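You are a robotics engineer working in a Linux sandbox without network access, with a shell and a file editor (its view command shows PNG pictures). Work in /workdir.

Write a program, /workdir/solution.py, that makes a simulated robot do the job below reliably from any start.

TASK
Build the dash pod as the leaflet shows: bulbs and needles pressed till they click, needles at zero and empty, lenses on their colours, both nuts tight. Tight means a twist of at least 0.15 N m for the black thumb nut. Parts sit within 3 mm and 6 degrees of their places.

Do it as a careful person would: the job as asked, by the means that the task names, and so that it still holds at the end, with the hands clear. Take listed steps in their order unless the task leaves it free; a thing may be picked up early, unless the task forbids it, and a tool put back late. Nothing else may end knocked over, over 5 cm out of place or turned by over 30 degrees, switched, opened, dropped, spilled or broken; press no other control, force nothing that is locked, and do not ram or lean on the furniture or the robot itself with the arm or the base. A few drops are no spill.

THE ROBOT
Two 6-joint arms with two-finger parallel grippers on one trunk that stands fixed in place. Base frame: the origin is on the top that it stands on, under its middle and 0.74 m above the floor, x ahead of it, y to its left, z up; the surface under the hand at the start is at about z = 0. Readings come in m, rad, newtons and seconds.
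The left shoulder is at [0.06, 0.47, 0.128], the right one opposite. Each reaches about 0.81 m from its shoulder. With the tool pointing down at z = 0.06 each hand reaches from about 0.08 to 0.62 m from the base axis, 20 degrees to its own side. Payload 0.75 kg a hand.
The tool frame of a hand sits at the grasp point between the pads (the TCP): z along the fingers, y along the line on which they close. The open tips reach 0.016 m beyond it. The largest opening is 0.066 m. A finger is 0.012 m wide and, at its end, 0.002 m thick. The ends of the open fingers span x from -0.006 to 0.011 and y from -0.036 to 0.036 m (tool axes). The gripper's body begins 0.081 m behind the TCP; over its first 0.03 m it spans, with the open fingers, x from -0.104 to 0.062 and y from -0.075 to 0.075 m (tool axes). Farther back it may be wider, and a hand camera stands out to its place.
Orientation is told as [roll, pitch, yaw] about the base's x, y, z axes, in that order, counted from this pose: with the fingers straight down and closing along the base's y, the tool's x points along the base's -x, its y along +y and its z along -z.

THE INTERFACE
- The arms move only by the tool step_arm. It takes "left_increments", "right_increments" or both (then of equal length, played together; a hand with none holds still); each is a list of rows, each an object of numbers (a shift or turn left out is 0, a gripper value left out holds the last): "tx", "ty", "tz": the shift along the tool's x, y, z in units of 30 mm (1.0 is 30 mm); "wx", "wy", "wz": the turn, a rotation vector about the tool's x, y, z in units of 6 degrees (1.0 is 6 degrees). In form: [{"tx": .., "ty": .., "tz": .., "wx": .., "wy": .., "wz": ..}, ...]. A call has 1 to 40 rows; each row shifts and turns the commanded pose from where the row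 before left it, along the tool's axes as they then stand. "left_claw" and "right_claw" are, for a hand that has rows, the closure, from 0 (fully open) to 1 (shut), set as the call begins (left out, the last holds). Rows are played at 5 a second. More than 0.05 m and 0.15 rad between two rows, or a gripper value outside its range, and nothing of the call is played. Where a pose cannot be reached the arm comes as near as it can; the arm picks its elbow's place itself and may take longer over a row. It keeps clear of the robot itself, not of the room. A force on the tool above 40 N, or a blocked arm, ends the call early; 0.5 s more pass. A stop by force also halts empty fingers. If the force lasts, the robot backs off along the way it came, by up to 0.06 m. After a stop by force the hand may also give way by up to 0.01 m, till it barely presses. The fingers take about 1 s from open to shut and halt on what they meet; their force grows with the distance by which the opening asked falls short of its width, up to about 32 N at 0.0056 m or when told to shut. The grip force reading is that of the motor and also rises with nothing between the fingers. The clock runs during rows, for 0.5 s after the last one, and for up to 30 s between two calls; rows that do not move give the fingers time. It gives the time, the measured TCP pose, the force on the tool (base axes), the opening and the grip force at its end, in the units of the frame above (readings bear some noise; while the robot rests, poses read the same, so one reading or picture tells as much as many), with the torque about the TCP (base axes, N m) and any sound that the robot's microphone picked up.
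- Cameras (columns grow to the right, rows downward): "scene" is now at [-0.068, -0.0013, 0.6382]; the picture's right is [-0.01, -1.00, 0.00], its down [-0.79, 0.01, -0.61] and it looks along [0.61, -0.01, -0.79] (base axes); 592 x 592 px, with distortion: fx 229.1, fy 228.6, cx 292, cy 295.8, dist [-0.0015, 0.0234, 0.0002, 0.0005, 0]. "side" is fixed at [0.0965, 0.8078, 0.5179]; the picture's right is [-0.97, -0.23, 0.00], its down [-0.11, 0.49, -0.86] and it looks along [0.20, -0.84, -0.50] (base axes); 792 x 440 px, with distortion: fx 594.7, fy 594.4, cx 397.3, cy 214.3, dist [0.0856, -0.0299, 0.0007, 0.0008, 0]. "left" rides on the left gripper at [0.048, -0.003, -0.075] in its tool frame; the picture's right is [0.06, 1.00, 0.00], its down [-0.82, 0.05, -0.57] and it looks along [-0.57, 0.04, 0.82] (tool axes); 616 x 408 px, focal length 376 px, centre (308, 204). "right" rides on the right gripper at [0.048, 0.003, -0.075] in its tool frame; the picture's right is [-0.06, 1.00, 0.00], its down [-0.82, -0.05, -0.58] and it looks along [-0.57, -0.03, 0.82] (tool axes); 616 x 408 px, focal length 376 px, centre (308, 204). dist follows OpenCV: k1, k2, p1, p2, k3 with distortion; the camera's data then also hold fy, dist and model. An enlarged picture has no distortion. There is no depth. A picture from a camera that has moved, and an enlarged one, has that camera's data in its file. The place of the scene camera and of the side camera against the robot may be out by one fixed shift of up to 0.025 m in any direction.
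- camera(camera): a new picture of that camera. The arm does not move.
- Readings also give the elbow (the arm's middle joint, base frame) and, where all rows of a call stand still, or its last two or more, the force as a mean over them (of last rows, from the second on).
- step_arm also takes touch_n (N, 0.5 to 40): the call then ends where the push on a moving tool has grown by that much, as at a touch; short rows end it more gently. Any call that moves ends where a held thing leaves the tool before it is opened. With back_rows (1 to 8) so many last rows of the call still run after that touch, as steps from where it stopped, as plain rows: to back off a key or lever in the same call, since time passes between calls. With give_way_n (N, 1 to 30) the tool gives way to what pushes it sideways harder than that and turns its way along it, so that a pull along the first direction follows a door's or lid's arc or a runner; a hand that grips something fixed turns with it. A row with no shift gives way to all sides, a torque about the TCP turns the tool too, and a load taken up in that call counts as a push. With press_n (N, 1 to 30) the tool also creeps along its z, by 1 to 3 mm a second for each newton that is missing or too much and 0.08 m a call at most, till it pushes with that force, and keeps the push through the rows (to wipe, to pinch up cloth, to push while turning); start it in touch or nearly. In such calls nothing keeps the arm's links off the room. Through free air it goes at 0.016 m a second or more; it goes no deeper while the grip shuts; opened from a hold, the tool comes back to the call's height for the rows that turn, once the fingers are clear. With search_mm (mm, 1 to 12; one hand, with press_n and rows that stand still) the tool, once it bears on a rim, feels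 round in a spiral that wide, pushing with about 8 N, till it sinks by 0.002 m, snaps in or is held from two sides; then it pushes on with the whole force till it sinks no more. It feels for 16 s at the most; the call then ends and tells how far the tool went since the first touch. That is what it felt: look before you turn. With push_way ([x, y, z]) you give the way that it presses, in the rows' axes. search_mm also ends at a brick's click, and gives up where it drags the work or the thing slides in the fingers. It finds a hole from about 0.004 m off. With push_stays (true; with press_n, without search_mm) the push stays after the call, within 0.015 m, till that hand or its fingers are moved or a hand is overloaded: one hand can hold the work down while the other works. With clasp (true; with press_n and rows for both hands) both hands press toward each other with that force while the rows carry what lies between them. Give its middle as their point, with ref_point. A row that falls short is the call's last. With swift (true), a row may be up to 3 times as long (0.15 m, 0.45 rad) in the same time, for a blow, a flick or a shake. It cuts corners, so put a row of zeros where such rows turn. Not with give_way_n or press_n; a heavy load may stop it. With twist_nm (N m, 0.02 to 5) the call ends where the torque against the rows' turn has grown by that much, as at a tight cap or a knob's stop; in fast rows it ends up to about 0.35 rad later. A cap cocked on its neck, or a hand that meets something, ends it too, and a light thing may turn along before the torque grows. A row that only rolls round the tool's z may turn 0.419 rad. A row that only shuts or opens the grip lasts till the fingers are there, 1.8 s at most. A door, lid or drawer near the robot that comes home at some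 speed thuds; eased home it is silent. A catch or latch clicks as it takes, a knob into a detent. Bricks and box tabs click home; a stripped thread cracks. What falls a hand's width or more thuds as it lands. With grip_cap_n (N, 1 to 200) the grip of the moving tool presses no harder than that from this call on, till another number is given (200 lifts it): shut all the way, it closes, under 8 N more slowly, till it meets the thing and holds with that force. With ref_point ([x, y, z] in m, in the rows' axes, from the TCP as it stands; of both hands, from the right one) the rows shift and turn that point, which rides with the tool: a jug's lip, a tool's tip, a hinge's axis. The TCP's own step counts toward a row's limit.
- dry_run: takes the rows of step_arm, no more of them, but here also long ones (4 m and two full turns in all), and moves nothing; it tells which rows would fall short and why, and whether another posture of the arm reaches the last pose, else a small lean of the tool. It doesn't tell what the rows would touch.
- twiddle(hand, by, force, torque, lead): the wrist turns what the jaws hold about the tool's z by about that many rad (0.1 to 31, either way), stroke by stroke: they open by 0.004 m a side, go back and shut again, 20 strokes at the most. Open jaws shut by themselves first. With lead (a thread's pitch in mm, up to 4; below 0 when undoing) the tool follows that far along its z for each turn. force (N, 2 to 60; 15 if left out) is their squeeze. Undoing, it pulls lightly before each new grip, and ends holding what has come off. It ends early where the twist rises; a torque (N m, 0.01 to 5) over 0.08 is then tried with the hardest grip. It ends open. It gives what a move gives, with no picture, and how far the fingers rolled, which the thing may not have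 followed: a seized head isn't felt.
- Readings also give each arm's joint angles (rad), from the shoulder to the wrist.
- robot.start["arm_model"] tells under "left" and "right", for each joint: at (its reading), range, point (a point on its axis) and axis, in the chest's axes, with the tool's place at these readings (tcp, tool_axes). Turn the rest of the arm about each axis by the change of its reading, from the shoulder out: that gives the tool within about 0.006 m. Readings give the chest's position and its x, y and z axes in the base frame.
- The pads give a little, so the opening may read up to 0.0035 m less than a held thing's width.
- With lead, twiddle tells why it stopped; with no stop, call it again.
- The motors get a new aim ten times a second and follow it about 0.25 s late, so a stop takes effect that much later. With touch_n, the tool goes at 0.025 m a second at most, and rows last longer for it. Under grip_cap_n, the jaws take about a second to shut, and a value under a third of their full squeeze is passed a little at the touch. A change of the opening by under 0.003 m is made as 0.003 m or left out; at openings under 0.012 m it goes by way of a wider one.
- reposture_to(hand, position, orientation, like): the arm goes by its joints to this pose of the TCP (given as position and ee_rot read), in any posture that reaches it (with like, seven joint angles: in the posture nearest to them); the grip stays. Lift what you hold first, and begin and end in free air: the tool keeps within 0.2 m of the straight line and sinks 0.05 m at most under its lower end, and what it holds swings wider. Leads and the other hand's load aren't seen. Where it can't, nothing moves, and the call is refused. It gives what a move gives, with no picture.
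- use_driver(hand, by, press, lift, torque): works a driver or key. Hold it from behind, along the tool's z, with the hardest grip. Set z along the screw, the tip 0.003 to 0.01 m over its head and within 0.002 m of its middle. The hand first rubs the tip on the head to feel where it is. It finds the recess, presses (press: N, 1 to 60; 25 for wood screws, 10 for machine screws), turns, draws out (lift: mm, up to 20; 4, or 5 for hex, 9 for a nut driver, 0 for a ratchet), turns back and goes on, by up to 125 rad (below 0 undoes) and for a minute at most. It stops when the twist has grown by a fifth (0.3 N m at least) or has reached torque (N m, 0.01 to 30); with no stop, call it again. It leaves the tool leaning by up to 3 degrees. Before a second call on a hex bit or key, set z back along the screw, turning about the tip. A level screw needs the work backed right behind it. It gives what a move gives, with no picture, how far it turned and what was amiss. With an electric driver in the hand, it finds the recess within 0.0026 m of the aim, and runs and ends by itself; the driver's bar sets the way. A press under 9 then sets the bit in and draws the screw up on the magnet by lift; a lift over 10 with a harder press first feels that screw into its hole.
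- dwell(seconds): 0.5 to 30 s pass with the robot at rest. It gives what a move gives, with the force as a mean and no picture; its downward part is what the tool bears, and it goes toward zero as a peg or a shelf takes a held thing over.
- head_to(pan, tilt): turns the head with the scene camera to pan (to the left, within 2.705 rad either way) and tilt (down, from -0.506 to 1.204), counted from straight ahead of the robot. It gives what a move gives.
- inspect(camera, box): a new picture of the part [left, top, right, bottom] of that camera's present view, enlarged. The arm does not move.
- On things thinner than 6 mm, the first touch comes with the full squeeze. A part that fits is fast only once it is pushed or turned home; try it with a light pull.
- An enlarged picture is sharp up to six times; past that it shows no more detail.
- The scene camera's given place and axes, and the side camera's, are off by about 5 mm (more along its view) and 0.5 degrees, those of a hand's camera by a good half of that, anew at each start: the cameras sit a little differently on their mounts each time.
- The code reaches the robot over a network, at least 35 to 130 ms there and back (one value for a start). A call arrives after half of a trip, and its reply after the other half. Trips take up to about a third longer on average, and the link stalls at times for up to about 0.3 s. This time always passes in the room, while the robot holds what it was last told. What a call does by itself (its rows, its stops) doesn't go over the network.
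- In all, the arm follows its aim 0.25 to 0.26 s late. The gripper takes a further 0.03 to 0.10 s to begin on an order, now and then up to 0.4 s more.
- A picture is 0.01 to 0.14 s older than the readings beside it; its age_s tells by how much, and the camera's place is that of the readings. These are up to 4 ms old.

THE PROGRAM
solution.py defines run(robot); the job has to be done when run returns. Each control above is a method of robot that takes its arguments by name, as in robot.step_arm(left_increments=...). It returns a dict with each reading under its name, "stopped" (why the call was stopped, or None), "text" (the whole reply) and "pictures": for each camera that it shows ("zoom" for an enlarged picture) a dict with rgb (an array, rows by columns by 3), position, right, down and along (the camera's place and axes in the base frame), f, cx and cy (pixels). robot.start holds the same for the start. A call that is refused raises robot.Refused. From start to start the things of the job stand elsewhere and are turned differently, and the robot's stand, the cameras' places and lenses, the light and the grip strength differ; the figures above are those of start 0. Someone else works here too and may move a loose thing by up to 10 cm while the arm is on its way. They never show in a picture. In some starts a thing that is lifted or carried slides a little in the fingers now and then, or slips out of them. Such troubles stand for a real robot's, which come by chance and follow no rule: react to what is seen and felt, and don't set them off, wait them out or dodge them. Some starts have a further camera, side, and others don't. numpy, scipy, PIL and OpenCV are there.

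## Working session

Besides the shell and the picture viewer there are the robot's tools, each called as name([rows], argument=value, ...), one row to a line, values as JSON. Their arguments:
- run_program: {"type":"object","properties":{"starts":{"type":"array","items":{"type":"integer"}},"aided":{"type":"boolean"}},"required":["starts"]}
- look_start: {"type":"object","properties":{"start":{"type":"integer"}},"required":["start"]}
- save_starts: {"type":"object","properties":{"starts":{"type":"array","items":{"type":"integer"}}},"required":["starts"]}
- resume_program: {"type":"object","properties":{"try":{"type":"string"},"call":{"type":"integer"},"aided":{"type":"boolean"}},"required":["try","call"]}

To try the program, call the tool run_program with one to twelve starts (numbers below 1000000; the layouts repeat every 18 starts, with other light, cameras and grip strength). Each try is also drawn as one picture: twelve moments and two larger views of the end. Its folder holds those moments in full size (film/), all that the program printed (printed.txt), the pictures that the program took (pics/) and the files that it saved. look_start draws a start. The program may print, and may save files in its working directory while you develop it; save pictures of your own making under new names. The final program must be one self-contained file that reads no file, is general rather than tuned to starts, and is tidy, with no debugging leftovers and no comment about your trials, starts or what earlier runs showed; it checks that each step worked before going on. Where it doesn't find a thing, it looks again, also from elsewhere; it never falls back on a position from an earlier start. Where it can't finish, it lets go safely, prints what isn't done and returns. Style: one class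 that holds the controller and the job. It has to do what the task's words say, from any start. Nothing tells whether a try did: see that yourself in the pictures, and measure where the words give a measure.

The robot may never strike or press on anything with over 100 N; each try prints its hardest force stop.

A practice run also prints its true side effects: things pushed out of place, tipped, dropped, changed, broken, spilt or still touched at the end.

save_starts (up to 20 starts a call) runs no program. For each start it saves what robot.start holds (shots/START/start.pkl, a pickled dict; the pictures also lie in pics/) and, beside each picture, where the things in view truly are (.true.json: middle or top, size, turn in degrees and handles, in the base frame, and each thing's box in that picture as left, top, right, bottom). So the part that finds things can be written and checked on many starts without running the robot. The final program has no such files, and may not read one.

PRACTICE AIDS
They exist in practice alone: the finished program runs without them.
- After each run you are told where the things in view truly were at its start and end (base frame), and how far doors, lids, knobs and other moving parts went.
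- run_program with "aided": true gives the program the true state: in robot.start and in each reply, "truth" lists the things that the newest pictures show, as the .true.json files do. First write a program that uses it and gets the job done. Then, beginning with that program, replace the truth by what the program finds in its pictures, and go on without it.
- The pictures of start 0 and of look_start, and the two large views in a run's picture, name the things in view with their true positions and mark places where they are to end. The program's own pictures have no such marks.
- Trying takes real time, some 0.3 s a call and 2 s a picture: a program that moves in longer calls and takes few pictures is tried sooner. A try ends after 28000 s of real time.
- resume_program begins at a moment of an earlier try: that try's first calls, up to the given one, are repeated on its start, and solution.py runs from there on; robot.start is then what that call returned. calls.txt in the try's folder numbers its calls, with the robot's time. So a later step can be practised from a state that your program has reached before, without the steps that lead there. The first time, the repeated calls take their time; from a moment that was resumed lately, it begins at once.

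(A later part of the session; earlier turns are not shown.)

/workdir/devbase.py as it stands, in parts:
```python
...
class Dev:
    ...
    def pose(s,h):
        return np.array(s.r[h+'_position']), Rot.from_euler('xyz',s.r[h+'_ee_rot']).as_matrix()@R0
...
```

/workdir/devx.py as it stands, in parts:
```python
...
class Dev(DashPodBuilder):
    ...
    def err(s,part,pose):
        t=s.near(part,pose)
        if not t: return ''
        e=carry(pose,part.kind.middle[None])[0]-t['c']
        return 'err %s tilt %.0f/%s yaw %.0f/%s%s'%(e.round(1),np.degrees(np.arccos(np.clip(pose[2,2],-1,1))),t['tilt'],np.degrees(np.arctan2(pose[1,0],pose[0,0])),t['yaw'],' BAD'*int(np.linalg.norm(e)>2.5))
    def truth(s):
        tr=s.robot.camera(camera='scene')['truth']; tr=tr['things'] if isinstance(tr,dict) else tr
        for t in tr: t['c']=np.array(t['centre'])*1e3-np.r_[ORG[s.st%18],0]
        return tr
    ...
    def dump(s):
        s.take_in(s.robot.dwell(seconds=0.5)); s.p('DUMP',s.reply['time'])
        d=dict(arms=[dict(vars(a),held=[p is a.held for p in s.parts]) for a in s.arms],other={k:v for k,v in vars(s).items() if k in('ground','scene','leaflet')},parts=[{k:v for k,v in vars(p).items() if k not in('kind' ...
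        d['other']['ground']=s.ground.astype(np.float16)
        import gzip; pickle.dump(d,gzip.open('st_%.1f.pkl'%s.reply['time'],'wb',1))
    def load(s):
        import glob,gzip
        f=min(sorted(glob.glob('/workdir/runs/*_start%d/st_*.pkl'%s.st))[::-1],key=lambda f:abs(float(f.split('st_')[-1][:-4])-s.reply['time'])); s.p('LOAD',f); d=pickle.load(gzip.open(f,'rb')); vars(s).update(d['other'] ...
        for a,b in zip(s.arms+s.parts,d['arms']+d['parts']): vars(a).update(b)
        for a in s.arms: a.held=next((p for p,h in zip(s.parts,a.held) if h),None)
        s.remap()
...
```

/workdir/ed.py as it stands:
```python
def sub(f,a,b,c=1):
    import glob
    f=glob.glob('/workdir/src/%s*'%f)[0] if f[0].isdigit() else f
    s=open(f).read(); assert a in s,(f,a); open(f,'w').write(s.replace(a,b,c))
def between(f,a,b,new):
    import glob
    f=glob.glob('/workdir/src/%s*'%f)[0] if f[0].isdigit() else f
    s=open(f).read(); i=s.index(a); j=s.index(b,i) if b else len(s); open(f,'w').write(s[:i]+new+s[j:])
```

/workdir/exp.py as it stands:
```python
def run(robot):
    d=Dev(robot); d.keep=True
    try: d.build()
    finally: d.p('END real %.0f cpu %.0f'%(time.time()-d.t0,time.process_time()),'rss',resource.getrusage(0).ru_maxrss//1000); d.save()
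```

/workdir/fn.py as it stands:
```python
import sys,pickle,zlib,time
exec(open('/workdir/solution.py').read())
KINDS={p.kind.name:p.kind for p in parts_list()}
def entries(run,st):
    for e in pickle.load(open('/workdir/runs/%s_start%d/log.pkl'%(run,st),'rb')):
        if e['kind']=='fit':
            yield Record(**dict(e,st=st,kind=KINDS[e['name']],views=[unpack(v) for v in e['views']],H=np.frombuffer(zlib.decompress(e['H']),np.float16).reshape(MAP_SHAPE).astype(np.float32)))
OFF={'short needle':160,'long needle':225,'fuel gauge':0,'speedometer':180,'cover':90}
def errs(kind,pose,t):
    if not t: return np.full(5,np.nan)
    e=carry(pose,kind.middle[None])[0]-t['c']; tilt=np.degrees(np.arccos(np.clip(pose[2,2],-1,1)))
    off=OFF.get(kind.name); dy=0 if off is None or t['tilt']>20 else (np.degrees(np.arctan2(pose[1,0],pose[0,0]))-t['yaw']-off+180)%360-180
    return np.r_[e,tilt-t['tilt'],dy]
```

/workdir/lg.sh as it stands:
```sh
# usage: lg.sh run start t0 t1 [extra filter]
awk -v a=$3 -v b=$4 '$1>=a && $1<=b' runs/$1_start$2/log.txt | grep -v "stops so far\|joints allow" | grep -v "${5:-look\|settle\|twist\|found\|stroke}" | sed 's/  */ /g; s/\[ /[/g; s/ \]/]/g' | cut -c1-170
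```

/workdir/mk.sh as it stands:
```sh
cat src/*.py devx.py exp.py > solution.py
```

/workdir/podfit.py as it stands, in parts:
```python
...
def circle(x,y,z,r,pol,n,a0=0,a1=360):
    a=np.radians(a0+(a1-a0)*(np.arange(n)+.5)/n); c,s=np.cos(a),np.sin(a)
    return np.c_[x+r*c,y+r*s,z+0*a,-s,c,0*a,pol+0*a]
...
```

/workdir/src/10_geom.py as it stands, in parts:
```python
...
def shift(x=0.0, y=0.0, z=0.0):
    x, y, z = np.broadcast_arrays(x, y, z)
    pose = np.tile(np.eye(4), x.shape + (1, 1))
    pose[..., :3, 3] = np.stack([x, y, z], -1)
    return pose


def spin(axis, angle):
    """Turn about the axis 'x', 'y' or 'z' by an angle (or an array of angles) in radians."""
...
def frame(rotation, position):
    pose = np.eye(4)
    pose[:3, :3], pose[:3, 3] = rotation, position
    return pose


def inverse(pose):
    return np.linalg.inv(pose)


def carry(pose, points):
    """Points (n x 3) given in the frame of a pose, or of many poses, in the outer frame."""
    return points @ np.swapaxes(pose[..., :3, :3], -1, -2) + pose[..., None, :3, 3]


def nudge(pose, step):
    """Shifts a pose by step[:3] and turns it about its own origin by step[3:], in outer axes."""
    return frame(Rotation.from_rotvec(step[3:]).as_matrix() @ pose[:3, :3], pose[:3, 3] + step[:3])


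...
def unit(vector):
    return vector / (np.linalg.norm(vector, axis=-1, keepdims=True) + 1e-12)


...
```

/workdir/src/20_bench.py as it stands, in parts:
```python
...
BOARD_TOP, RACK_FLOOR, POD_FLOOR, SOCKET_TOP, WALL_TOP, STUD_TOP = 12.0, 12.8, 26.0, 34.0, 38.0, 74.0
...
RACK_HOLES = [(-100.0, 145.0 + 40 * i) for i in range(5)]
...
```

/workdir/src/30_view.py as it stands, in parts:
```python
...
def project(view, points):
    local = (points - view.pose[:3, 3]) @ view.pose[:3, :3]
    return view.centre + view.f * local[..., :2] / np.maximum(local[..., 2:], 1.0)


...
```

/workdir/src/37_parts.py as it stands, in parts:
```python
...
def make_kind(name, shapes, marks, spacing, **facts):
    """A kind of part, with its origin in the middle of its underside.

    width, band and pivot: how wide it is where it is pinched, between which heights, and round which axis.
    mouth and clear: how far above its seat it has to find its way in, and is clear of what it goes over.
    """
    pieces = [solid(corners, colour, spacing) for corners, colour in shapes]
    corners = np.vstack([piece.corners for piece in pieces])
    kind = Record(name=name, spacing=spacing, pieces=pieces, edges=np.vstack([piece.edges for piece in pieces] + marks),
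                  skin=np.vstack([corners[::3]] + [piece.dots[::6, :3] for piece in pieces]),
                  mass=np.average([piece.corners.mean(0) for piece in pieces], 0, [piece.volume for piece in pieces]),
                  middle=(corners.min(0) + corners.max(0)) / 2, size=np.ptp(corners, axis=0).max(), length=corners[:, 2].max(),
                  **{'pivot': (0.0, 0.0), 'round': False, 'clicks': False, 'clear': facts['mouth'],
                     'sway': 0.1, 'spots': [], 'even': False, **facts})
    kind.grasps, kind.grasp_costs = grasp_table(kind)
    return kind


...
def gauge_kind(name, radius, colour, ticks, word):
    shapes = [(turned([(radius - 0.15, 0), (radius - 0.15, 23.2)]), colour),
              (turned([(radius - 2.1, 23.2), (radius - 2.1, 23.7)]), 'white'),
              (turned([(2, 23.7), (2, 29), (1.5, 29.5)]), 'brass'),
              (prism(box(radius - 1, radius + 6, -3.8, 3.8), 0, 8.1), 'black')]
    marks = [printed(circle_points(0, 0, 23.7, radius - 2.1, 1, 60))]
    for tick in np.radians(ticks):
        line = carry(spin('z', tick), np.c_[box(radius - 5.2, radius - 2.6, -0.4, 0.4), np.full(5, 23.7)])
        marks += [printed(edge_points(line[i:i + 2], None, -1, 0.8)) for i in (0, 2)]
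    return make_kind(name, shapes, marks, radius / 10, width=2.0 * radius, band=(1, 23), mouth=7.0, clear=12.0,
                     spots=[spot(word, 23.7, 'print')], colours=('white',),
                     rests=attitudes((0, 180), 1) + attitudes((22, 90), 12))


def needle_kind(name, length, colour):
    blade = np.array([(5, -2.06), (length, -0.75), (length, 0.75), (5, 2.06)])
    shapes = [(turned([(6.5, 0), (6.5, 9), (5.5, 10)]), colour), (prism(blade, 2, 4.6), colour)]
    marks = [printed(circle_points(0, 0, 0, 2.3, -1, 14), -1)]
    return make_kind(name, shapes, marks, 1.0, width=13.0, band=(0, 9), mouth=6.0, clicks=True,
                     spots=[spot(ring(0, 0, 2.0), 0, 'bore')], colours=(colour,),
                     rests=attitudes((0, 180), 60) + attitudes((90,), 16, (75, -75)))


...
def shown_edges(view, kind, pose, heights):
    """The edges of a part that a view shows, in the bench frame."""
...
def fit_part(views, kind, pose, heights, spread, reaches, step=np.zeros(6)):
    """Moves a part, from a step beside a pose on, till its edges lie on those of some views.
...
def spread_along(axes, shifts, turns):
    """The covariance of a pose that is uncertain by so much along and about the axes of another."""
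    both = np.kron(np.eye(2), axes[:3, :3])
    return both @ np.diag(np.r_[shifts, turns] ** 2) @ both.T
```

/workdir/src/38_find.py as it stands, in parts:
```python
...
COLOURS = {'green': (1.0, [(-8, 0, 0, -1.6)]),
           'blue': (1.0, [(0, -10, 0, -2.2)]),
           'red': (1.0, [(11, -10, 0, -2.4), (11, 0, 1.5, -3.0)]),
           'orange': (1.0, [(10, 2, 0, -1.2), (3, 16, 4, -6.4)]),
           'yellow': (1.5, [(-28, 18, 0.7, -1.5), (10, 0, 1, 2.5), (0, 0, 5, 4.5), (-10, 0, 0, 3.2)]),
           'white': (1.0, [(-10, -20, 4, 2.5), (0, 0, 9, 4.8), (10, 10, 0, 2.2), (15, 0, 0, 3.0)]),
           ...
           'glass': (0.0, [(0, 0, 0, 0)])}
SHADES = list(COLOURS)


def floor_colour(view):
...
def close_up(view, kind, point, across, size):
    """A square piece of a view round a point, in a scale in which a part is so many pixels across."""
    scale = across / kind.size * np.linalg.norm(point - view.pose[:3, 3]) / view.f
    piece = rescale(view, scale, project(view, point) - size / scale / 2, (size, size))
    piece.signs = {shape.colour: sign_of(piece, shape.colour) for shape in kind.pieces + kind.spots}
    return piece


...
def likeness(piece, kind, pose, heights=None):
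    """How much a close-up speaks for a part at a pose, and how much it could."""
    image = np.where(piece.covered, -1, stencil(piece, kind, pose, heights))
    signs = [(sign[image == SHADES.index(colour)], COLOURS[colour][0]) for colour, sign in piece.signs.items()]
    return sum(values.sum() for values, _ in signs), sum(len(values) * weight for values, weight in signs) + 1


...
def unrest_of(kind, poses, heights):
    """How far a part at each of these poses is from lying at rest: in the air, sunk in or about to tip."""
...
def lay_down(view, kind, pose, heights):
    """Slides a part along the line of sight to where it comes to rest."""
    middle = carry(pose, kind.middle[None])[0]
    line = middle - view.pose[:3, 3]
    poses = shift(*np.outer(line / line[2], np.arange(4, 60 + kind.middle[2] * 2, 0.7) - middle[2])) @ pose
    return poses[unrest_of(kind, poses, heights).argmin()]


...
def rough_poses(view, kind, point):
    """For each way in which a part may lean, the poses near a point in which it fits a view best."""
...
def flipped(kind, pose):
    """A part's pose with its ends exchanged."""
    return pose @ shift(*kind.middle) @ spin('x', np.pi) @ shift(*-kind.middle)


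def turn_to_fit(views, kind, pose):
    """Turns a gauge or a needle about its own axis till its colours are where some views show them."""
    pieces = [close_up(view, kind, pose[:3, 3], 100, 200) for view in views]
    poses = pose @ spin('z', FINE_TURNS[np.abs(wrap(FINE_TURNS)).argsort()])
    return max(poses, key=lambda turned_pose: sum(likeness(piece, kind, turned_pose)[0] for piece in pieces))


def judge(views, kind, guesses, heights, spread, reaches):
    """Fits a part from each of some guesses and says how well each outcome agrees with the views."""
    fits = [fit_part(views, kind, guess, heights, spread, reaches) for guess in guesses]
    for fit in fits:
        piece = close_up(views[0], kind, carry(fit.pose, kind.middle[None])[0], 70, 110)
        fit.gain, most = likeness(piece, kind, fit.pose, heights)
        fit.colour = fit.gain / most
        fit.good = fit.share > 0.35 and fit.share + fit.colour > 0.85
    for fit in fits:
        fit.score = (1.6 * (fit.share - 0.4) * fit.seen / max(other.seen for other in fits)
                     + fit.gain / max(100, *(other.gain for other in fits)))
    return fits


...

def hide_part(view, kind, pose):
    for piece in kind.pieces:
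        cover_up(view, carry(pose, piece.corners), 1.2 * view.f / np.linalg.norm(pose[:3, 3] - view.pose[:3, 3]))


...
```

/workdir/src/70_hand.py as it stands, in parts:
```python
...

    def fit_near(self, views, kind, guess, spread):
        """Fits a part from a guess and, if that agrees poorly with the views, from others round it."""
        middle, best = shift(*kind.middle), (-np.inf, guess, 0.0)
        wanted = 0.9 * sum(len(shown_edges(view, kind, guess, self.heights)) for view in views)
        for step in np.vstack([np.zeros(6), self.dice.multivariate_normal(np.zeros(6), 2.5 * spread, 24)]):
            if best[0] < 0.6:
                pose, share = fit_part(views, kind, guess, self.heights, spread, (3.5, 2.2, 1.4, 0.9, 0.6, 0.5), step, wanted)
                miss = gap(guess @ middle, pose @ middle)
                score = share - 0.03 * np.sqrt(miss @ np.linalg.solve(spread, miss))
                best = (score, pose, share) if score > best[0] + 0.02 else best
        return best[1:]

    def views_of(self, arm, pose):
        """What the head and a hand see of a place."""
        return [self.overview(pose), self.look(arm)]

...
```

View /workdir/tmp/a.png

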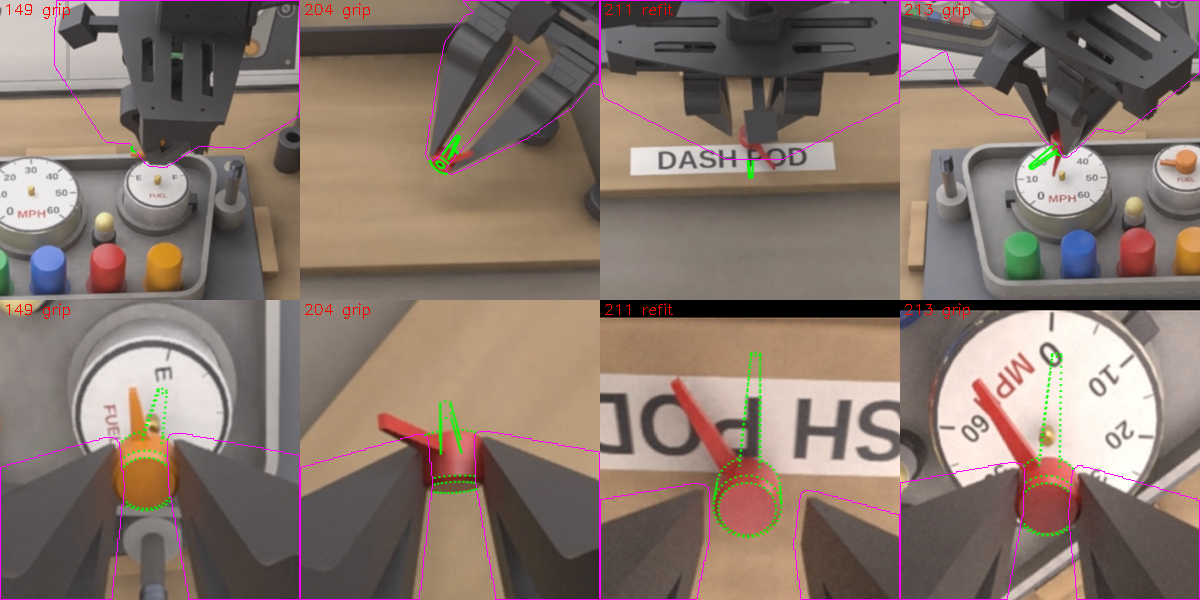

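```bash
cd /workdir && cat > fn1.py <<'E'
from fn import *
out=[]
dice=np.random.default_rng(0)
RE=(3.5,2.2,1.4,0.9,0.6,0.5)
def cands(e,guess,spread,calm):
    k=e.kind; M=shift(*k.middle)
    pieces=[close_up(v,k,carry(guess,k.middle[None])[0],60,130) for v in e.views]
    def fin(f):
        f.lik=np.array([likeness(p,k,f.pose,e.H) for p in pieces]); return f
    c=[fin(fit_part(e.views,k,guess,e.H,calm,RE[2:]))]
    for step in np.vstack([np.zeros(6),dice.multivariate_normal(np.zeros(6),2*spread,12)]):
        c.append(fin(fit_part(e.views,k,guess,e.H,spread,RE,step)))
    if not k.round and k.name!='cover':
        for f in sorted(c,key=lambda f:-f.share)[:3]+c[:1]:
            g=fin(fit_part(e.views,k,turn_to_fit(e.views,k,f.pose),e.H,spread,RE[2:])); g.turned=True; c.append(g)
    return c
for st in map(int,sys.argv[1:]):
    for e in entries('029',st):
        if not e.truth or e.tag=='seat' or len(e.views)<2: continue
        k=e.kind; M=shift(*k.middle); t0=time.time()
        if e.tag=='grip':
            w,V=np.linalg.eigh(e.spread[:3,:3]); y=V[:,0]; z=e.old[:3,2]-y*(y@e.old[:3,2]); z=unit(z) if np.linalg.norm(z)>.3 else V[:,1]; axes=frame(np.c_[np.cross(y,z),y,z],np.zeros(3))
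            spread=spread_along(axes,(2.0,0.3,2.0),(0.02,2*k.sway,0.1)); calm=spread_along(axes,(0.6,0.25,0.6),(0.015,0.4*k.sway,0.04))
        else: spread=e.spread; calm=spread/4
        c=cands(e,e.old,spread,calm); d=Record(st=st,n=e.n,tag=e.tag,name=e.name,c=c,truth=e.truth,old=e.old,t=time.time()-t0,p=None)
        if e.tag=='grip':
            s=dice.uniform(-1,1,4); step=np.r_[axes[:3,:3]@(4*s[0],0,4*s[1]),axes[:3,:3]@(0,3.5*k.sway*s[2],0)]
            g=nudge(e.old@M,step)@inverse(M)@spin('z',0.4*s[3]*(k.name!='cover'))
            d.p=cands(e,g,spread,calm); d.g=g
        out.append(d)
pickle.dump(out,open('tmp/fn_%s.pkl'%sys.argv[1],'wb'))
E
(python fn1.py 56 57 64 & python fn1.py 66 67; wait); ls -la tmp/fn_*
```

```text
-rw-r--r-- 1 agent agent 2155768 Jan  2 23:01 tmp/fn_56.pkl
-rw-r--r-- 1 agent agent 1653821 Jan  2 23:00 tmp/fn_66.pkl
```

```bash
cd /workdir && cat > fn2.py <<'E'
from fn import *
import itertools
D=sum((pickle.load(open('tmp/fn_%d.pkl'%s,'rb')) for s in (56,66)),[])
print(len(D),np.mean([d.t for d in D]))
def er(d,pose):
    k=KINDS[d.name]; e=errs(k,pose,d.truth)
    if 'needle' in d.name: e[:3]-=pose[:3,:3]@(2.0 if 'long' in d.name else 1.3,0,0)*0
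    return e
for n in('long needle','short needle'):
    E=np.array([d.c[1].pose[:3,:3].T@er(d,d.c[1].pose)[:3] for d in D if d.name==n and d.c[1].share>.65]); print(n,np.median(E,0),E.std(0))
    OFFS=globals().setdefault('OFFS',{}); OFFS[n]=np.median(E,0)
for d in D:
    for f in d.c+(d.p or []):
        e=er(d,f.pose); e[:3]-=f.pose[:3,:3]@OFFS.get(d.name,np.zeros(3)); f.err=e
        f.bad=np.linalg.norm(e[:2])>1.7 or abs(e[2])>2.2 or abs(e[3])>6 or abs(e[4])>4
D=[d for d in D if not(d.st==57 and d.name=='bulb' and d.n>16 and all(f.bad for f in d.c)) and np.abs(d.c[0].err[:3]).max()<20]
def pick(c,pen,wc,bonus):
    S=max(f.seen for f in c); Mo=max(f.lik[:,1].sum() for f in c)
    sc=[(f.share-.4)*f.seen/S+wc*f.lik[:,0].sum()/Mo-pen*f.surprise*(i>0)+bonus*(i==0) for i,f in enumerate(c)]
    return c[int(np.argmax(sc))]
G=('bulb','lens','gauge','speedo','needle','cover','nut')
if __name__=='__main__':
  print('oracle',[(g,sum(all(f.bad for f in d.c) for d in D if g in d.name),sum(all(f.bad for f in d.p) for d in D if g in d.name and d.p),sum(1 for d in D if g in d.name and d.p)) for g in G])
  for pen,wc,bonus in itertools.product((0,.01,.03),(0,.3,.6,1.2),(0,.04)):
    print(pen,wc,bonus,'plain',[int(sum(pick(d.c,pen,wc,bonus).bad for d in D if g in d.name)) for g in G],'slid',[int(sum(pick(d.p,pen,wc,bonus).bad for d in D if g in d.name and d.p)) for g in G])
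E
python fn2.py
```

```text
483 0.3371216110561205
long needle [1.32 0.13 0.19] [0.51 0.33 0.4 ]
short needle [ 0.69 -1.55  0.08] [0.36 0.36 0.36]
oracle [('bulb', 5, 23, 92), ('lens', 0, 4, 60), ('gauge', 0, 3, 14), ('speedo', 0, 2, 12), ('needle', 0, 13, 39), ('cover', 0, 0, 12), ('nut', 0, 1, 32)]
0 0 0 plain [21, 1, 2, 1, 2, 0, 0] slid [32, 5, 6, 3, 15, 0, 2]
0 0 0.04 plain [16, 1, 2, 0, 2, 0, 0] slid [33, 5, 6, 3, 15, 0, 2]
0 0.3 0 plain [17, 2, 2, 0, 2, 0, 0] slid [30, 5, 5, 2, 16, 0, 2]
0 0.3 0.04 plain [14, 2, 2, 0, 2, 0, 0] slid [31, 5, 5, 2, 16, 0, 2]
0 0.6 0 plain [18, 2, 2, 0, 3, 0, 0] slid [31, 6, 5, 2, 16, 0, 2]
0 0.6 0.04 plain [14, 2, 2, 0, 2, 0, 0] slid [32, 6, 5, 2, 16, 0, 2]
0 1.2 0 plain [22, 2, 3, 0, 3, 0, 0] slid [31, 6, 5, 2, 17, 0, 2]
0 1.2 0.04 plain [19, 2, 2, 0, 3, 0, 0] slid [32, 6, 5, 2, 17, 0, 2]
0.01 0 0 plain [18, 1, 2, 0, 2, 0, 0] slid [32, 5, 5, 2, 16, 0, 2]
0.01 0 0.04 plain [11, 1, 2, 0, 2, 0, 0] slid [33, 5, 5, 2, 16, 0, 2]
0.01 0.3 0 plain [17, 1, 2, 0, 3, 0, 0] slid [31, 5, 5, 2, 16, 0, 2]
0.01 0.3 0.04 plain [12, 1, 2, 0, 2, 0, 0] slid [32, 5, 5, 2, 16, 0, 2]
0.01 0.6 0 plain [19, 2, 2, 0, 3, 0, 0] slid [31, 6, 5, 2, 16, 0, 2]
0.01 0.6 0.04 plain [15, 2, 2, 0, 2, 0, 0] slid [32, 6, 5, 2, 16, 0, 2]
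0.01 1.2 0 plain [21, 2, 3, 0, 3, 0, 0] slid [31, 6, 5, 2, 17, 0, 2]
0.01 1.2 0.04 plain [17, 2, 2, 0, 3, 0, 0] slid [32, 6, 5, 2, 17, 0, 2]
0.03 0 0 plain [11, 1, 2, 0, 3, 0, 0] slid [33, 5, 5, 2, 15, 0, 2]
0.03 0 0.04 plain [9, 1, 2, 0, 2, 0, 0] slid [34, 5, 5, 2, 15, 0, 2]
0.03 0.3 0 plain [15, 1, 2, 0, 3, 0, 0] slid [33, 5, 5, 2, 16, 0, 2]
0.03 0.3 0.04 plain [12, 1, 2, 0, 2, 0, 0] slid [33, 5, 5, 2, 16, 0, 2]
0.03 0.6 0 plain [17, 2, 2, 0, 3, 0, 0] slid [31, 5, 4, 2, 16, 0, 2]
0.03 0.6 0.04 plain [14, 2, 2, 0, 2, 0, 0] slid [31, 5, 4, 2, 16, 0, 2]
0.03 1.2 0 plain [19, 2, 3, 0, 3, 0, 0] slid [32, 6, 4, 2, 17, 0, 2]
0.03 1.2 0.04 plain [17, 2, 2, 0, 2, 0, 0] slid [32, 6, 4, 2, 17, 0, 2]
```

```bash
cd /workdir && cat > t.py <<'E'
from ed import *
between('38','def judge(','def hide_part','''def colour_fits(views, kind, fits, heights):
    """Adds to each fit of a part how well the colours of some views agree with it."""
    for fit in fits:
        middle = carry(fit.pose, kind.middle[None])[0]
        fit.gain, most = np.sum([likeness(close_up(view, kind, middle, 70, 110), kind, fit.pose, heights) for view in views], 0)
        fit.colour = fit.gain / most
        fit.good = fit.share > 0.35 and fit.share + fit.colour > 0.85
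        fit.edges = (fit.share - 0.4) * fit.seen / max(other.seen for other in fits)
    return fits


def fit_near(views, kind, guess, heights, spread):
    """The fit of a part at a guess, or else beside it if that agrees clearly better with the views."""
    steps = np.random.default_rng(0).multivariate_normal(np.zeros(6), 2 * spread, 12)
    calm = spread / 9 + np.diag([0.2] * 3 + [0.01] * 3) ** 2
    fits = [fit_part(views, kind, guess, heights, calm, REACHES[2:])]
    fits += [fit_part(views, kind, guess, heights, spread, REACHES, step) for step in [np.zeros(6), *steps]]
    if kind.turns:
        for fit in fits[:1] + sorted(fits, key=lambda fit: -fit.share)[:2]:
            fits.append(fit_part(views, kind, turn_to_fit(views, kind, fit.pose), heights, calm, REACHES[2:]))
            fits[-1].surprise += fit.surprise * (fit is not fits[0])
    best = max(colour_fits(views, kind, fits, heights),
               key=lambda fit: fit.edges + 0.2 * fit.colour + (0.04 if fit is fits[0] else -0.03 * fit.surprise))
    if best is fits[0]:
        return best
    return colour_fits(views, kind, [fit_part(views, kind, best.pose, heights, spread, REACHES[3:])], heights)[0]


def seek_at(views, kind, point, heights, known=()):
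    """The best fit of a part that lies near a point in any attitude, if there is any."""
    lowered, guesses = cv2.erode(heights, np.ones((3, 3), np.uint8)), list(known)
    reaches = np.maximum(kind.size * np.array([0.07, 0.045, 0.03, 0.015]), (2.0, 1.5, 1.0, 0.8))
    spread = spread_along(np.eye(4), kind.size * np.array([0.08, 0.08, 0.02]), (0.05, 0.05, 0.15))
    for view in views:
        poses = rough_poses(view, kind, point)
        poses += [flipped(kind, pose) for pose in poses if kind.even and abs(pose[2, 2]) < 0.1]
        poses = [lay_down(view, kind, pose, lowered) for pose in poses]
        if 'print' in [patch.colour for patch in kind.spots]:
            poses = [turn_to_fit(views, kind, fit_part(views, kind, pose, heights, spread, reaches).pose) for pose in poses]
        guesses += poses
    guesses += [shift(x, y, RACK_FLOOR) for x, y in RACK_HOLES if kind.name == 'bulb' and np.hypot(x - point[0], y - point[1]) < 20]
    for _ in range(2):
        fits = colour_fits(views, kind, [fit_part(views, kind, guess, heights, spread, reaches) for guess in guesses], heights)
        gain = max([100] + [fit.gain for fit in fits])
        fits.sort(key=lambda fit: 0.06 * unrest_of(kind, fit.pose[None], lowered)[0] - 1.6 * fit.edges - fit.gain / gain)
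        guesses = [lay_down(views[-1], kind, fit.pose, lowered) for fit in fits[:3]] + [fit.pose for fit in fits[:len(known)]]
    return fits[0] if fits else None


''')
sub('38','SHADES = list(COLOURS)\n','SHADES = list(COLOURS)\nREACHES = (3.5, 2.2, 1.4, 0.9, 0.6, 0.5)\n')
sub('37',"'round': False, 'clicks': False,","'round': False, 'turns': False, 'clicks': False,")
sub('37',"band=(1, 23), mouth=7.0, clear=12.0,","band=(1, 23), mouth=7.0, clear=12.0, turns=True,")
sub('37',"band=(0, 9), mouth=6.0, clicks=True,","band=(0, 9), mouth=6.0, clicks=True, turns=True,")
between('70','    def fit_near','    def views_of','')
E
python t.py && sh mk.sh && cat > fn5.py <<'E'
from fn import *
OFFS={'long needle':(1.3,.1,.2),'short needle':(.7,-1.55,.1)}
def er(e,pose):
    x=errs(e.kind,pose,e.truth); x[:3]-=pose[:3,:3]@np.array(OFFS.get(e.name,(0,0,0))); return x
def bad(e): return np.linalg.norm(e[:2])>1.7 or abs(e[2])>2.2 or abs(e[3])>6 or abs(e[4])>4
R=lambda e:' '.join('%.0f'%x for x in e)
n=0;T=[0,0]
for st in map(int,sys.argv[1:]):
    for e in entries('029',st):
        if not e.truth or e.tag!='refit': continue
        k=e.kind; t0=time.time(); f=fit_near(e.views,k,e.old,e.H,e.spread); t1=time.time()
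        g=seek_at(e.views,k,carry(f.pose,k.middle[None])[0],e.H,[f.pose]); n+=1; T[0]+=t1-t0; T[1]+=time.time()-t1
        a,b=er(e,f.pose),er(e,g.pose)
        if bad(a) or bad(b): print(st,e.n,e.name[:6],e.truth['tilt'],'| near',R(a),'%.2f %.2f'%(f.last,f.colour),'BAD'*int(bad(a)),'| seek',R(b),'%.2f %.2f'%(g.last,g.colour),'BAD'*int(bad(b)),flush=True)
print(n,np.array(T)/n)
E
(python fn5.py 56 57 64 > tmp/o1 & python fn5.py 66 67 >tmp/o2; wait); cat tmp/o1 tmp/o2
```

```text
57 17 bulb 0 | near 3 4 4 54 0 0.43 0.19 BAD | seek -0 0 0 2 0 0.89 0.78 
57 18 bulb 0 | near 3 4 4 53 0 0.41 0.25 BAD | seek 0 0 -0 0 0 0.58 0.84 
57 35 bulb 0 | near 3 4 4 53 0 0.44 0.22 BAD | seek 0 0 0 0 0 0.82 0.82 
57 36 bulb 0 | near 3 4 4 56 0 0.40 0.14 BAD | seek 0 0 -0 0 0 0.74 0.74 
57 53 bulb 0 | near 3 3 4 55 0 0.47 0.57 BAD | seek 0 -0 -0 1 0 0.63 0.43 
57 54 bulb 0 | near 2 2 4 41 0 0.30 0.27 BAD | seek 0 -0 -0 1 0 0.94 0.91 
57 71 bulb 0 | near 3 3 4 53 0 0.50 0.26 BAD | seek 0 0 -0 1 0 0.69 0.72 
57 72 bulb 0 | near 2 4 4 53 0 0.33 0.20 BAD | seek 0 0 -0 1 0 0.53 0.61 
57 89 bulb 0 | near 4 4 4 53 0 0.36 0.22 BAD | seek 0 -0 -0 0 0 0.87 0.85 
57 106 bulb 0 | near 4 4 4 58 0 0.36 0.18 BAD | seek 0 -0 0 1 0 0.99 0.95 
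57 123 bulb 0 | near 4 4 4 53 0 0.36 0.17 BAD | seek 0 0 0 2 0 0.89 0.82 
57 124 bulb 0 | near 4 4 4 53 0 0.18 0.12 BAD | seek 0 1 -0 7 0 0.69 0.64 BAD
57 141 bulb 0 | near 3 3 4 54 0 0.50 0.56 BAD | seek 0 0 -0 1 0 0.65 0.45 
57 142 bulb 0 | near 1 2 4 38 0 0.49 0.92 BAD | seek -0 0 6 38 0 0.69 0.84 BAD
57 143 bulb 0 | near 1 1 4 38 0 0.51 0.51 BAD | seek 1 3 4 54 0 0.77 0.71 BAD
64 153 short  0 | near -1 -0 0 1 -0 0.82 0.02  | seek 3 -2 -0 90 -36 0.41 0.18 BAD
64 156 long n 180 | near 0 1 1 -3 0 0.67 0.74  | seek 1 1 -0 -1 0 0.83 0.79 BAD
64 178 long n 180 | near -2 0 0 -0 0 0.82 0.90 BAD | seek -1 -0 -0 -1 0 0.93 0.93 
134 [0.36 0.72]
66 36 bulb 90 | near 1 -1 2 8 0 0.47 0.17 BAD | seek 0 -0 -0 2 0 0.94 0.57 
66 101 short  0 | near -0 -0 0 2 0 0.41 0.17  | seek -3 -0 0 178 3 0.31 0.30 BAD
67 17 bulb 0 | near 0 -0 0 2 0 0.65 0.43  | seek 1 3 4 53 0 0.70 0.79 BAD
67 18 bulb 0 | near 0 -0 -0 2 0 0.65 0.17  | seek 1 3 4 54 0 0.78 0.74 BAD
67 76 green  0 | near -83 49 0 1 0 0.00 -1.00 BAD | seek -82 49 0 1 0 0.00 -1.00 BAD
86 [0.33 0.63]
```

```bash
cd /workdir && cat > fn6.py <<'E'
from fn import *
rows=[]
def tile(v,k,pose,H,txt):
    c=project(v,carry(pose,k.middle[None]))[0]; s=50*v.f/np.linalg.norm(v.pose[:3,3]-pose[:3,3]); sc=200/s; M=np.array([[sc,0,100-c[0]*sc],[0,sc,100-c[1]*sc]])
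    im=cv2.warpAffine((255*(v.image[:,:,::-1]/255)**.8).astype(np.uint8),M,(200,200),flags=cv2.INTER_CUBIC)
    for a in project(v,shown_edges(v,k,pose,H)[:,:3])@M[:,:2].T+M[:,2]: cv2.circle(im,tuple((a*16).astype(int).tolist()),8,(0,255,0),-1,cv2.LINE_AA,4)
    cv2.putText(im,txt,(3,14),0,.45,(0,0,255),1); return im
for st,ns in ((67,(17,18)),(57,(142,143)),(64,(153,)),(66,(101,))):
    for e in entries('029',st):
        if e.n in ns:
            k=e.kind; f=fit_near(e.views,k,e.old,e.H,e.spread); g=seek_at(e.views,k,carry(f.pose,k.middle[None])[0],e.H,[f.pose])
            rows.append(np.vstack([tile(e.views[1],k,x.pose,e.H,'%d %.2f %.2f %.0f'%(e.n,x.share,x.colour,x.seen)) for x in(f,g)]))
cv2.imwrite('tmp/a.png',np.hstack(rows))
E
python fn6.py
```

```text
(no output)
```

View /workdir/tmp/a.png

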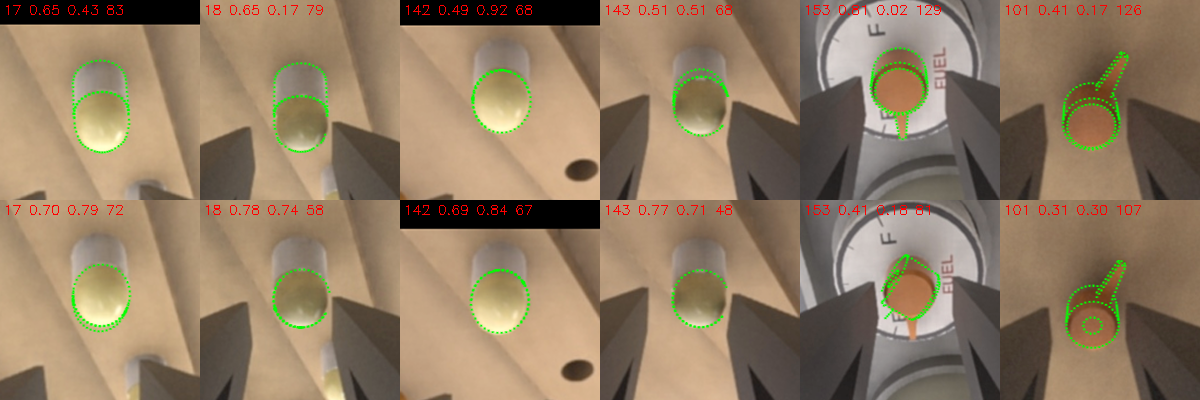

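```bash
cd /workdir && cat > t2.py <<'E'
import re,glob,numpy as np
R=[]
for d in glob.glob('runs/029_start*')+glob.glob('runs/028*'):
    for l in open(d+'/log.txt'):
        m=re.match(r'(\d+) settle \[(.*?)\] \[(.*?)\] \[(.*?)\]',l)
        if m: R.append((d[-2:],m[1],*[np.array(m[i].split(),float) for i in(2,3,4)]))
M=np.array([r[2] for r in R]); F=np.array([r[4] for r in R])
print(len(R),np.percentile(M[:,2],[0,1,5,50,95,100]),np.percentile(F[:,2],[0,5,50,95,99,100]))
for r in R:
    if r[2][2]<-2.5 or r[4][2]>18: print(*r)
E
python t2.py; grep -h "TROUBLE" runs/029*/log.txt | cut -c1-120 | head -30
```

```text
134 TROUBLE the bulb is not where it was
166 TROUBLE the bulb is not where it was
202 TROUBLE the bulb is not where it was
235 TROUBLE the bulb is not where it was
264 TROUBLE the bulb is not where it was
292 TROUBLE the bulb is not where it was
324 TROUBLE the bulb is not where it was
399 TROUBLE the bulb is not in its seat
644 TROUBLE no grasp was found for the bulb
644 TROUBLE no grasp was found for the bulb
644 TROUBLE no grasp was found for the bulb
644 TROUBLE no grasp was found for the bulb
644 TROUBLE no grasp was found for the bulb
644 TROUBLE no grasp was found for the bulb
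644 TROUBLE no grasp was found for the bulb
644 TROUBLE no grasp was found for the bulb
644 TROUBLE no grasp was found for the bulb
644 TROUBLE no grasp was found for the bulb
644 TROUBLE no grasp was found for the bulb
644 TROUBLE no grasp was found for the bulb
275 TROUBLE the left arm was stopped: out of reach
310 TROUBLE the left arm was stopped: stopped in row 5 (left hand): the force on the tool passed its limit at 51 N (the 
346 TROUBLE the left arm was stopped: stopped in row 3 (left hand): the force on the tool passed its limit at 43 N (the 
1249 TROUBLE no way was found to bring the long needle to its seat
1444 TROUBLE no way was found to bring the long needle to its seat
1505 TROUBLE the long needle sits askew in the hand
335 TROUBLE the left arm was stopped: stopped in row 7 (left hand): the force on the tool passed its limit at 40 N (the 
704 TROUBLE the green lens is not where it was
1024 TROUBLE the right arm was stopped: out of reach
1046 TROUBLE the right arm was stopped: out of reachTraceback (most recent call last):
  File "/workdir/t2.py", line 4, in <module>
    for l in open(d+'/log.txt'):
             ~~~~^^^^^^^^^^^^^^
FileNotFoundError: [Errno 2] No such file or directory: 'runs/028_start0/log.txt'
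```

```bash
cd /workdir && sed -i "s/+glob.glob('runs\/028\*')//" t2.py && python t2.py; sh lg.sh 029 64 285 350 "look"| head -40; sh lg.sh 029 66 1005 1050 "look" | head -20
```

```text
513 [-22.39   -5.868  -2.05   -0.21    2.32    6.54 ] [-2.    1.    3.1   6.44 12.64 33.1 ]
66 329 [  5.72   7.75 -21.41] [0. 0. 0.] [-4.8 18.8 29.4]
66 331 [  5.88   8.79 -21.59] [ 1.5  1.5 -1.5] [-4.8 15.3 31. ]
66 333 [  5.96   9.27 -22.39] [ 3.  3. -3.] [-6.9  8.4 33.1]
66 831 [-0.19  1.06 -2.84] [0. 0. 0.] [ 0.8 -0.8  2.7]
66 1180 [-0.41 -0.58 -2.9 ] [-0.7 -1.6  1.4] [ 0.3 -0.7  3.2]
64 184 [-1.65 -0.6  -5.44] [0. 0. 0.] [-1.7 -6.5  8.6]
64 186 [-1.76 -0.3  -5.24] [-0.99 -0.36 -1.5 ] [-1.5 -7.2 10.5]
64 188 [-1.75 -0.1  -5.13] [-2.05 -0.53 -3.  ] [-1.1 -7.4 12.7]
64 190 [-1.66 -0.08 -5.09] [-3.1  -0.59 -4.5 ] [-1.9 -9.1 12.2]
64 302 [-0.42 -0.23 -5.78] [0. 0. 0.] [ 0.3 -0.4  5. ]
64 304 [ 0.23 -0.31 -5.88] [-0.25 -0.14 -1.5 ] [0.4 0.1 4.3]
64 306 [ 0.12 -0.37 -6.41] [-0.11 -0.32 -3.  ] [-0.2  1.2  4.5]
64 308 [ 0.17  0.2  -5.97] [-0.04 -0.55 -4.5 ] [0.3 0.3 5.1]
64 338 [-1.14  0.15 -4.59] [0. 0. 0.] [-0.1 -0.2  4.4]
64 340 [-0.36 -0.11 -5.4 ] [-0.68  0.09 -1.5 ] [0.5 1.3 3.8]
64 342 [ 0.31 -0.3  -4.49] [-0.9   0.02 -3.  ] [-0.4  0.4  3.6]
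64 344 [ 0.83  0.13 -4.78] [-0.72 -0.15 -4.5 ] [0.5 0.3 4. ]
67 201 [-0.04  1.37 -3.38] [-0.59 -0.26  1.11] [ 2.  -1.   3.1]
296 refit #47 bulb share 0.65 [212, 138] moved [0.2 -0. -0. -1. -0.3 -0.8] at [-149.4 320.5 6.1] err [-0.4 -0.4 0.1] tilt 90/90 yaw 34/24.0
300 refit #48 bulb share 0.62 [134, 127] moved [-0.1 0.1 -0.2 -0.3 -0.5 0.1] at [-149.4 320.6 6.] err [-0.5 -0.3 -0.2] tilt 91/90 yaw 137/24.0
302 settle [-0.42 -0.23 -5.78] [0. 0. 0.] [0.3 -0.4 5.]
304 settle [0.23 -0.31 -5.88] [-0.25 -0.14 -1.5] [0.4 0.1 4.3]
306 settle [0.12 -0.37 -6.41] [-0.11 -0.32 -3.] [-0.2 1.2 4.5]
308 settle [0.17 0.2 -5.97] [-0.04 -0.55 -4.5] [0.3 0.3 5.1]
310 TROUBLE the left arm was stopped: stopped in row 5 (left hand): the force on the tool passed its limit at 51 N (the readings are from after the stop); the commanded p
319 found #49 cover [60.87 -238.11 33.58] lean 0 share 0.74 col 0.72
319 found #50 speedometer [80.46 175.62 26.72] lean 1 share 0.77 col 0.87
319 found #51 fuel gauge [156.59 292.06 22.83] lean 22 share 0.78 col 0.82
319 found #52 long needle [-165.15 -198.7 5.38] lean 177 share 0.82 col 0.97
319 found #53 orange lens [-35.1 211.97 27.11] lean 0 share 0.86 col 0.94
319 found #54 red lens [30.06 341.85 27.09] lean 1 share 1.00 col 0.97
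319 found #55 blue lens [-35.03 159.96 27.08] lean 0 share 0.92 col 0.86
319 found #56 green lens [-24.06 249.88 27.09] lean 0 share 0.87 col 0.84
319 found #57 bulb [-76.92 221.06 17.99] lean 89 share 0.75 col 0.86
319 found #58 bulb [-155.98 328.01 6.11] lean 89 share 0.63 col 0.79
319 found #59 bulb [-78.83 278.8 18.01] lean 89 share 0.59 col 0.65
319 found #60 nut [-108.47 -346.88 19.42] lean 1 share 0.69 col 0.93
319 found #61 nut [-55.51 -319.93 19.42] lean 1 share 0.72 col 0.84
319 found #62 short needle [-85.78 -183.6 17.3] lean 1 share 0.70 col 0.97
319 ===== bulb
319 grasp bulb left lean 70 cost 43.0 
332 refit #63 bulb share 0.70 [215, 138] moved [0.2 -0. 0.1 -0.4 -0.8 -1.2] at [-150.6 316.9 6.1] err [0.2 -0. 0.2] tilt 90/90 yaw -131/-155.0
336 refit #64 bulb share 0.60 [136, 126] moved [0. -0. -0.1 -0.8 0.9 0.3] at [-150.5 316.9 6.1] err [0.3 -0.1 0.] tilt 90/90 yaw 36/-155.0
338 settle [-1.14 0.15 -4.59] [0. 0. 0.] [-0.1 -0.2 4.4]
340 settle [-0.36 -0.11 -5.4] [-0.68 0.09 -1.5] [0.5 1.3 3.8]
342 settle [0.31 -0.3 -4.49] [-0.9 0.02 -3.] [-0.4 0.4 3.6]
344 settle [0.83 0.13 -4.78] [-0.72 -0.15 -4.5] [0.5 0.3 4.]
346 TROUBLE the left arm was stopped: stopped in row 3 (left hand): the force on the tool passed its limit at 43 N (the readings are from after the stop); the commanded p
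1008 seat #112 long needle share 0.79 ['0.73'] [178, 179] moved [-0.2 0.7 0.3 -1.1 -0. -0.8] at [25.7 26.5 50.4] err [-1.1 0.6 0.3] tilt 1/0 yaw 134/-90.0
1008 DONE long needle [-0.24 0.71 0.27 -1.07 -0.03 -0.77] real 1198 cpu 38
1008 ===== cover
1008 grasp cover right lean 10 cost 3.3 
1016 refit #113 cover share 0.47 [292, 87] moved [-0.7 0.3 0.9 0. 0. 0.1] at [58.3 -260.5 11.4] err [0.1 -0.2 -0.8] tilt 1/0 yaw 180/90.0
1020 refit #114 cover share 0.56 [167, 61] moved [0. -0. 0.4 0. -0. -0.] at [58.4 -260.5 11.8] err [0.1 -0.2 -0.5] tilt 1/0 yaw 180/90.0
1022 settle [-0.42 -0.28 -0.29] [0. 0. 0.] [0.7 1.3 3.6]
1024 closed [0.41 0.31 -0.14 -0.3 -0.12 0.12] w 5.3 F [1.03 1.65 5.83]
1026 grip #115 cover share 0.62 [158, 42] moved [0.1 -0. 0.8 -0. -0.2 -0.3] at [53.9 -258.5 41.8] err [-0.2 -0.4 -0.4] tilt 0/1 yaw 179/90.0
1034 grip #116 cover share 0.51 [467, 63] moved [0.1 0.2 -0.2 0.1 -0.8 0.2] at [0.4 -1.7 91.3] err [-0.1 -0.3 -0.6] tilt 1/1 yaw 1/-90.0
1036 grip #117 cover share 0.51 [468, 63] moved [0.1 0.2 -1. 0. -0.7 0.1] at [-1. 0.8 79.8] err [-0.1 0.2 -0.2] tilt 1/1 yaw 1/-90.0
1039 settle [0.44 0.19 4.55] [0. 0. 0.] [1.6 3.6 2.1]
1041 settle [0.28 -0.48 -0.62] [0.26 0.12 1.5] [-0.4 -0.6 1.3]
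1043 peck [-0.32 -0.08 -29.97 0.55 0.43 -0.44] [0.26 0.12 1.5] [0. 0. 0.] [0.7 2.6 1.2]
1048 pushed 3 [0.27 0.39 -0.43 -0.36 -0.4 0.31] w 5.3 F [-5.8 -7.9 4.6]
```

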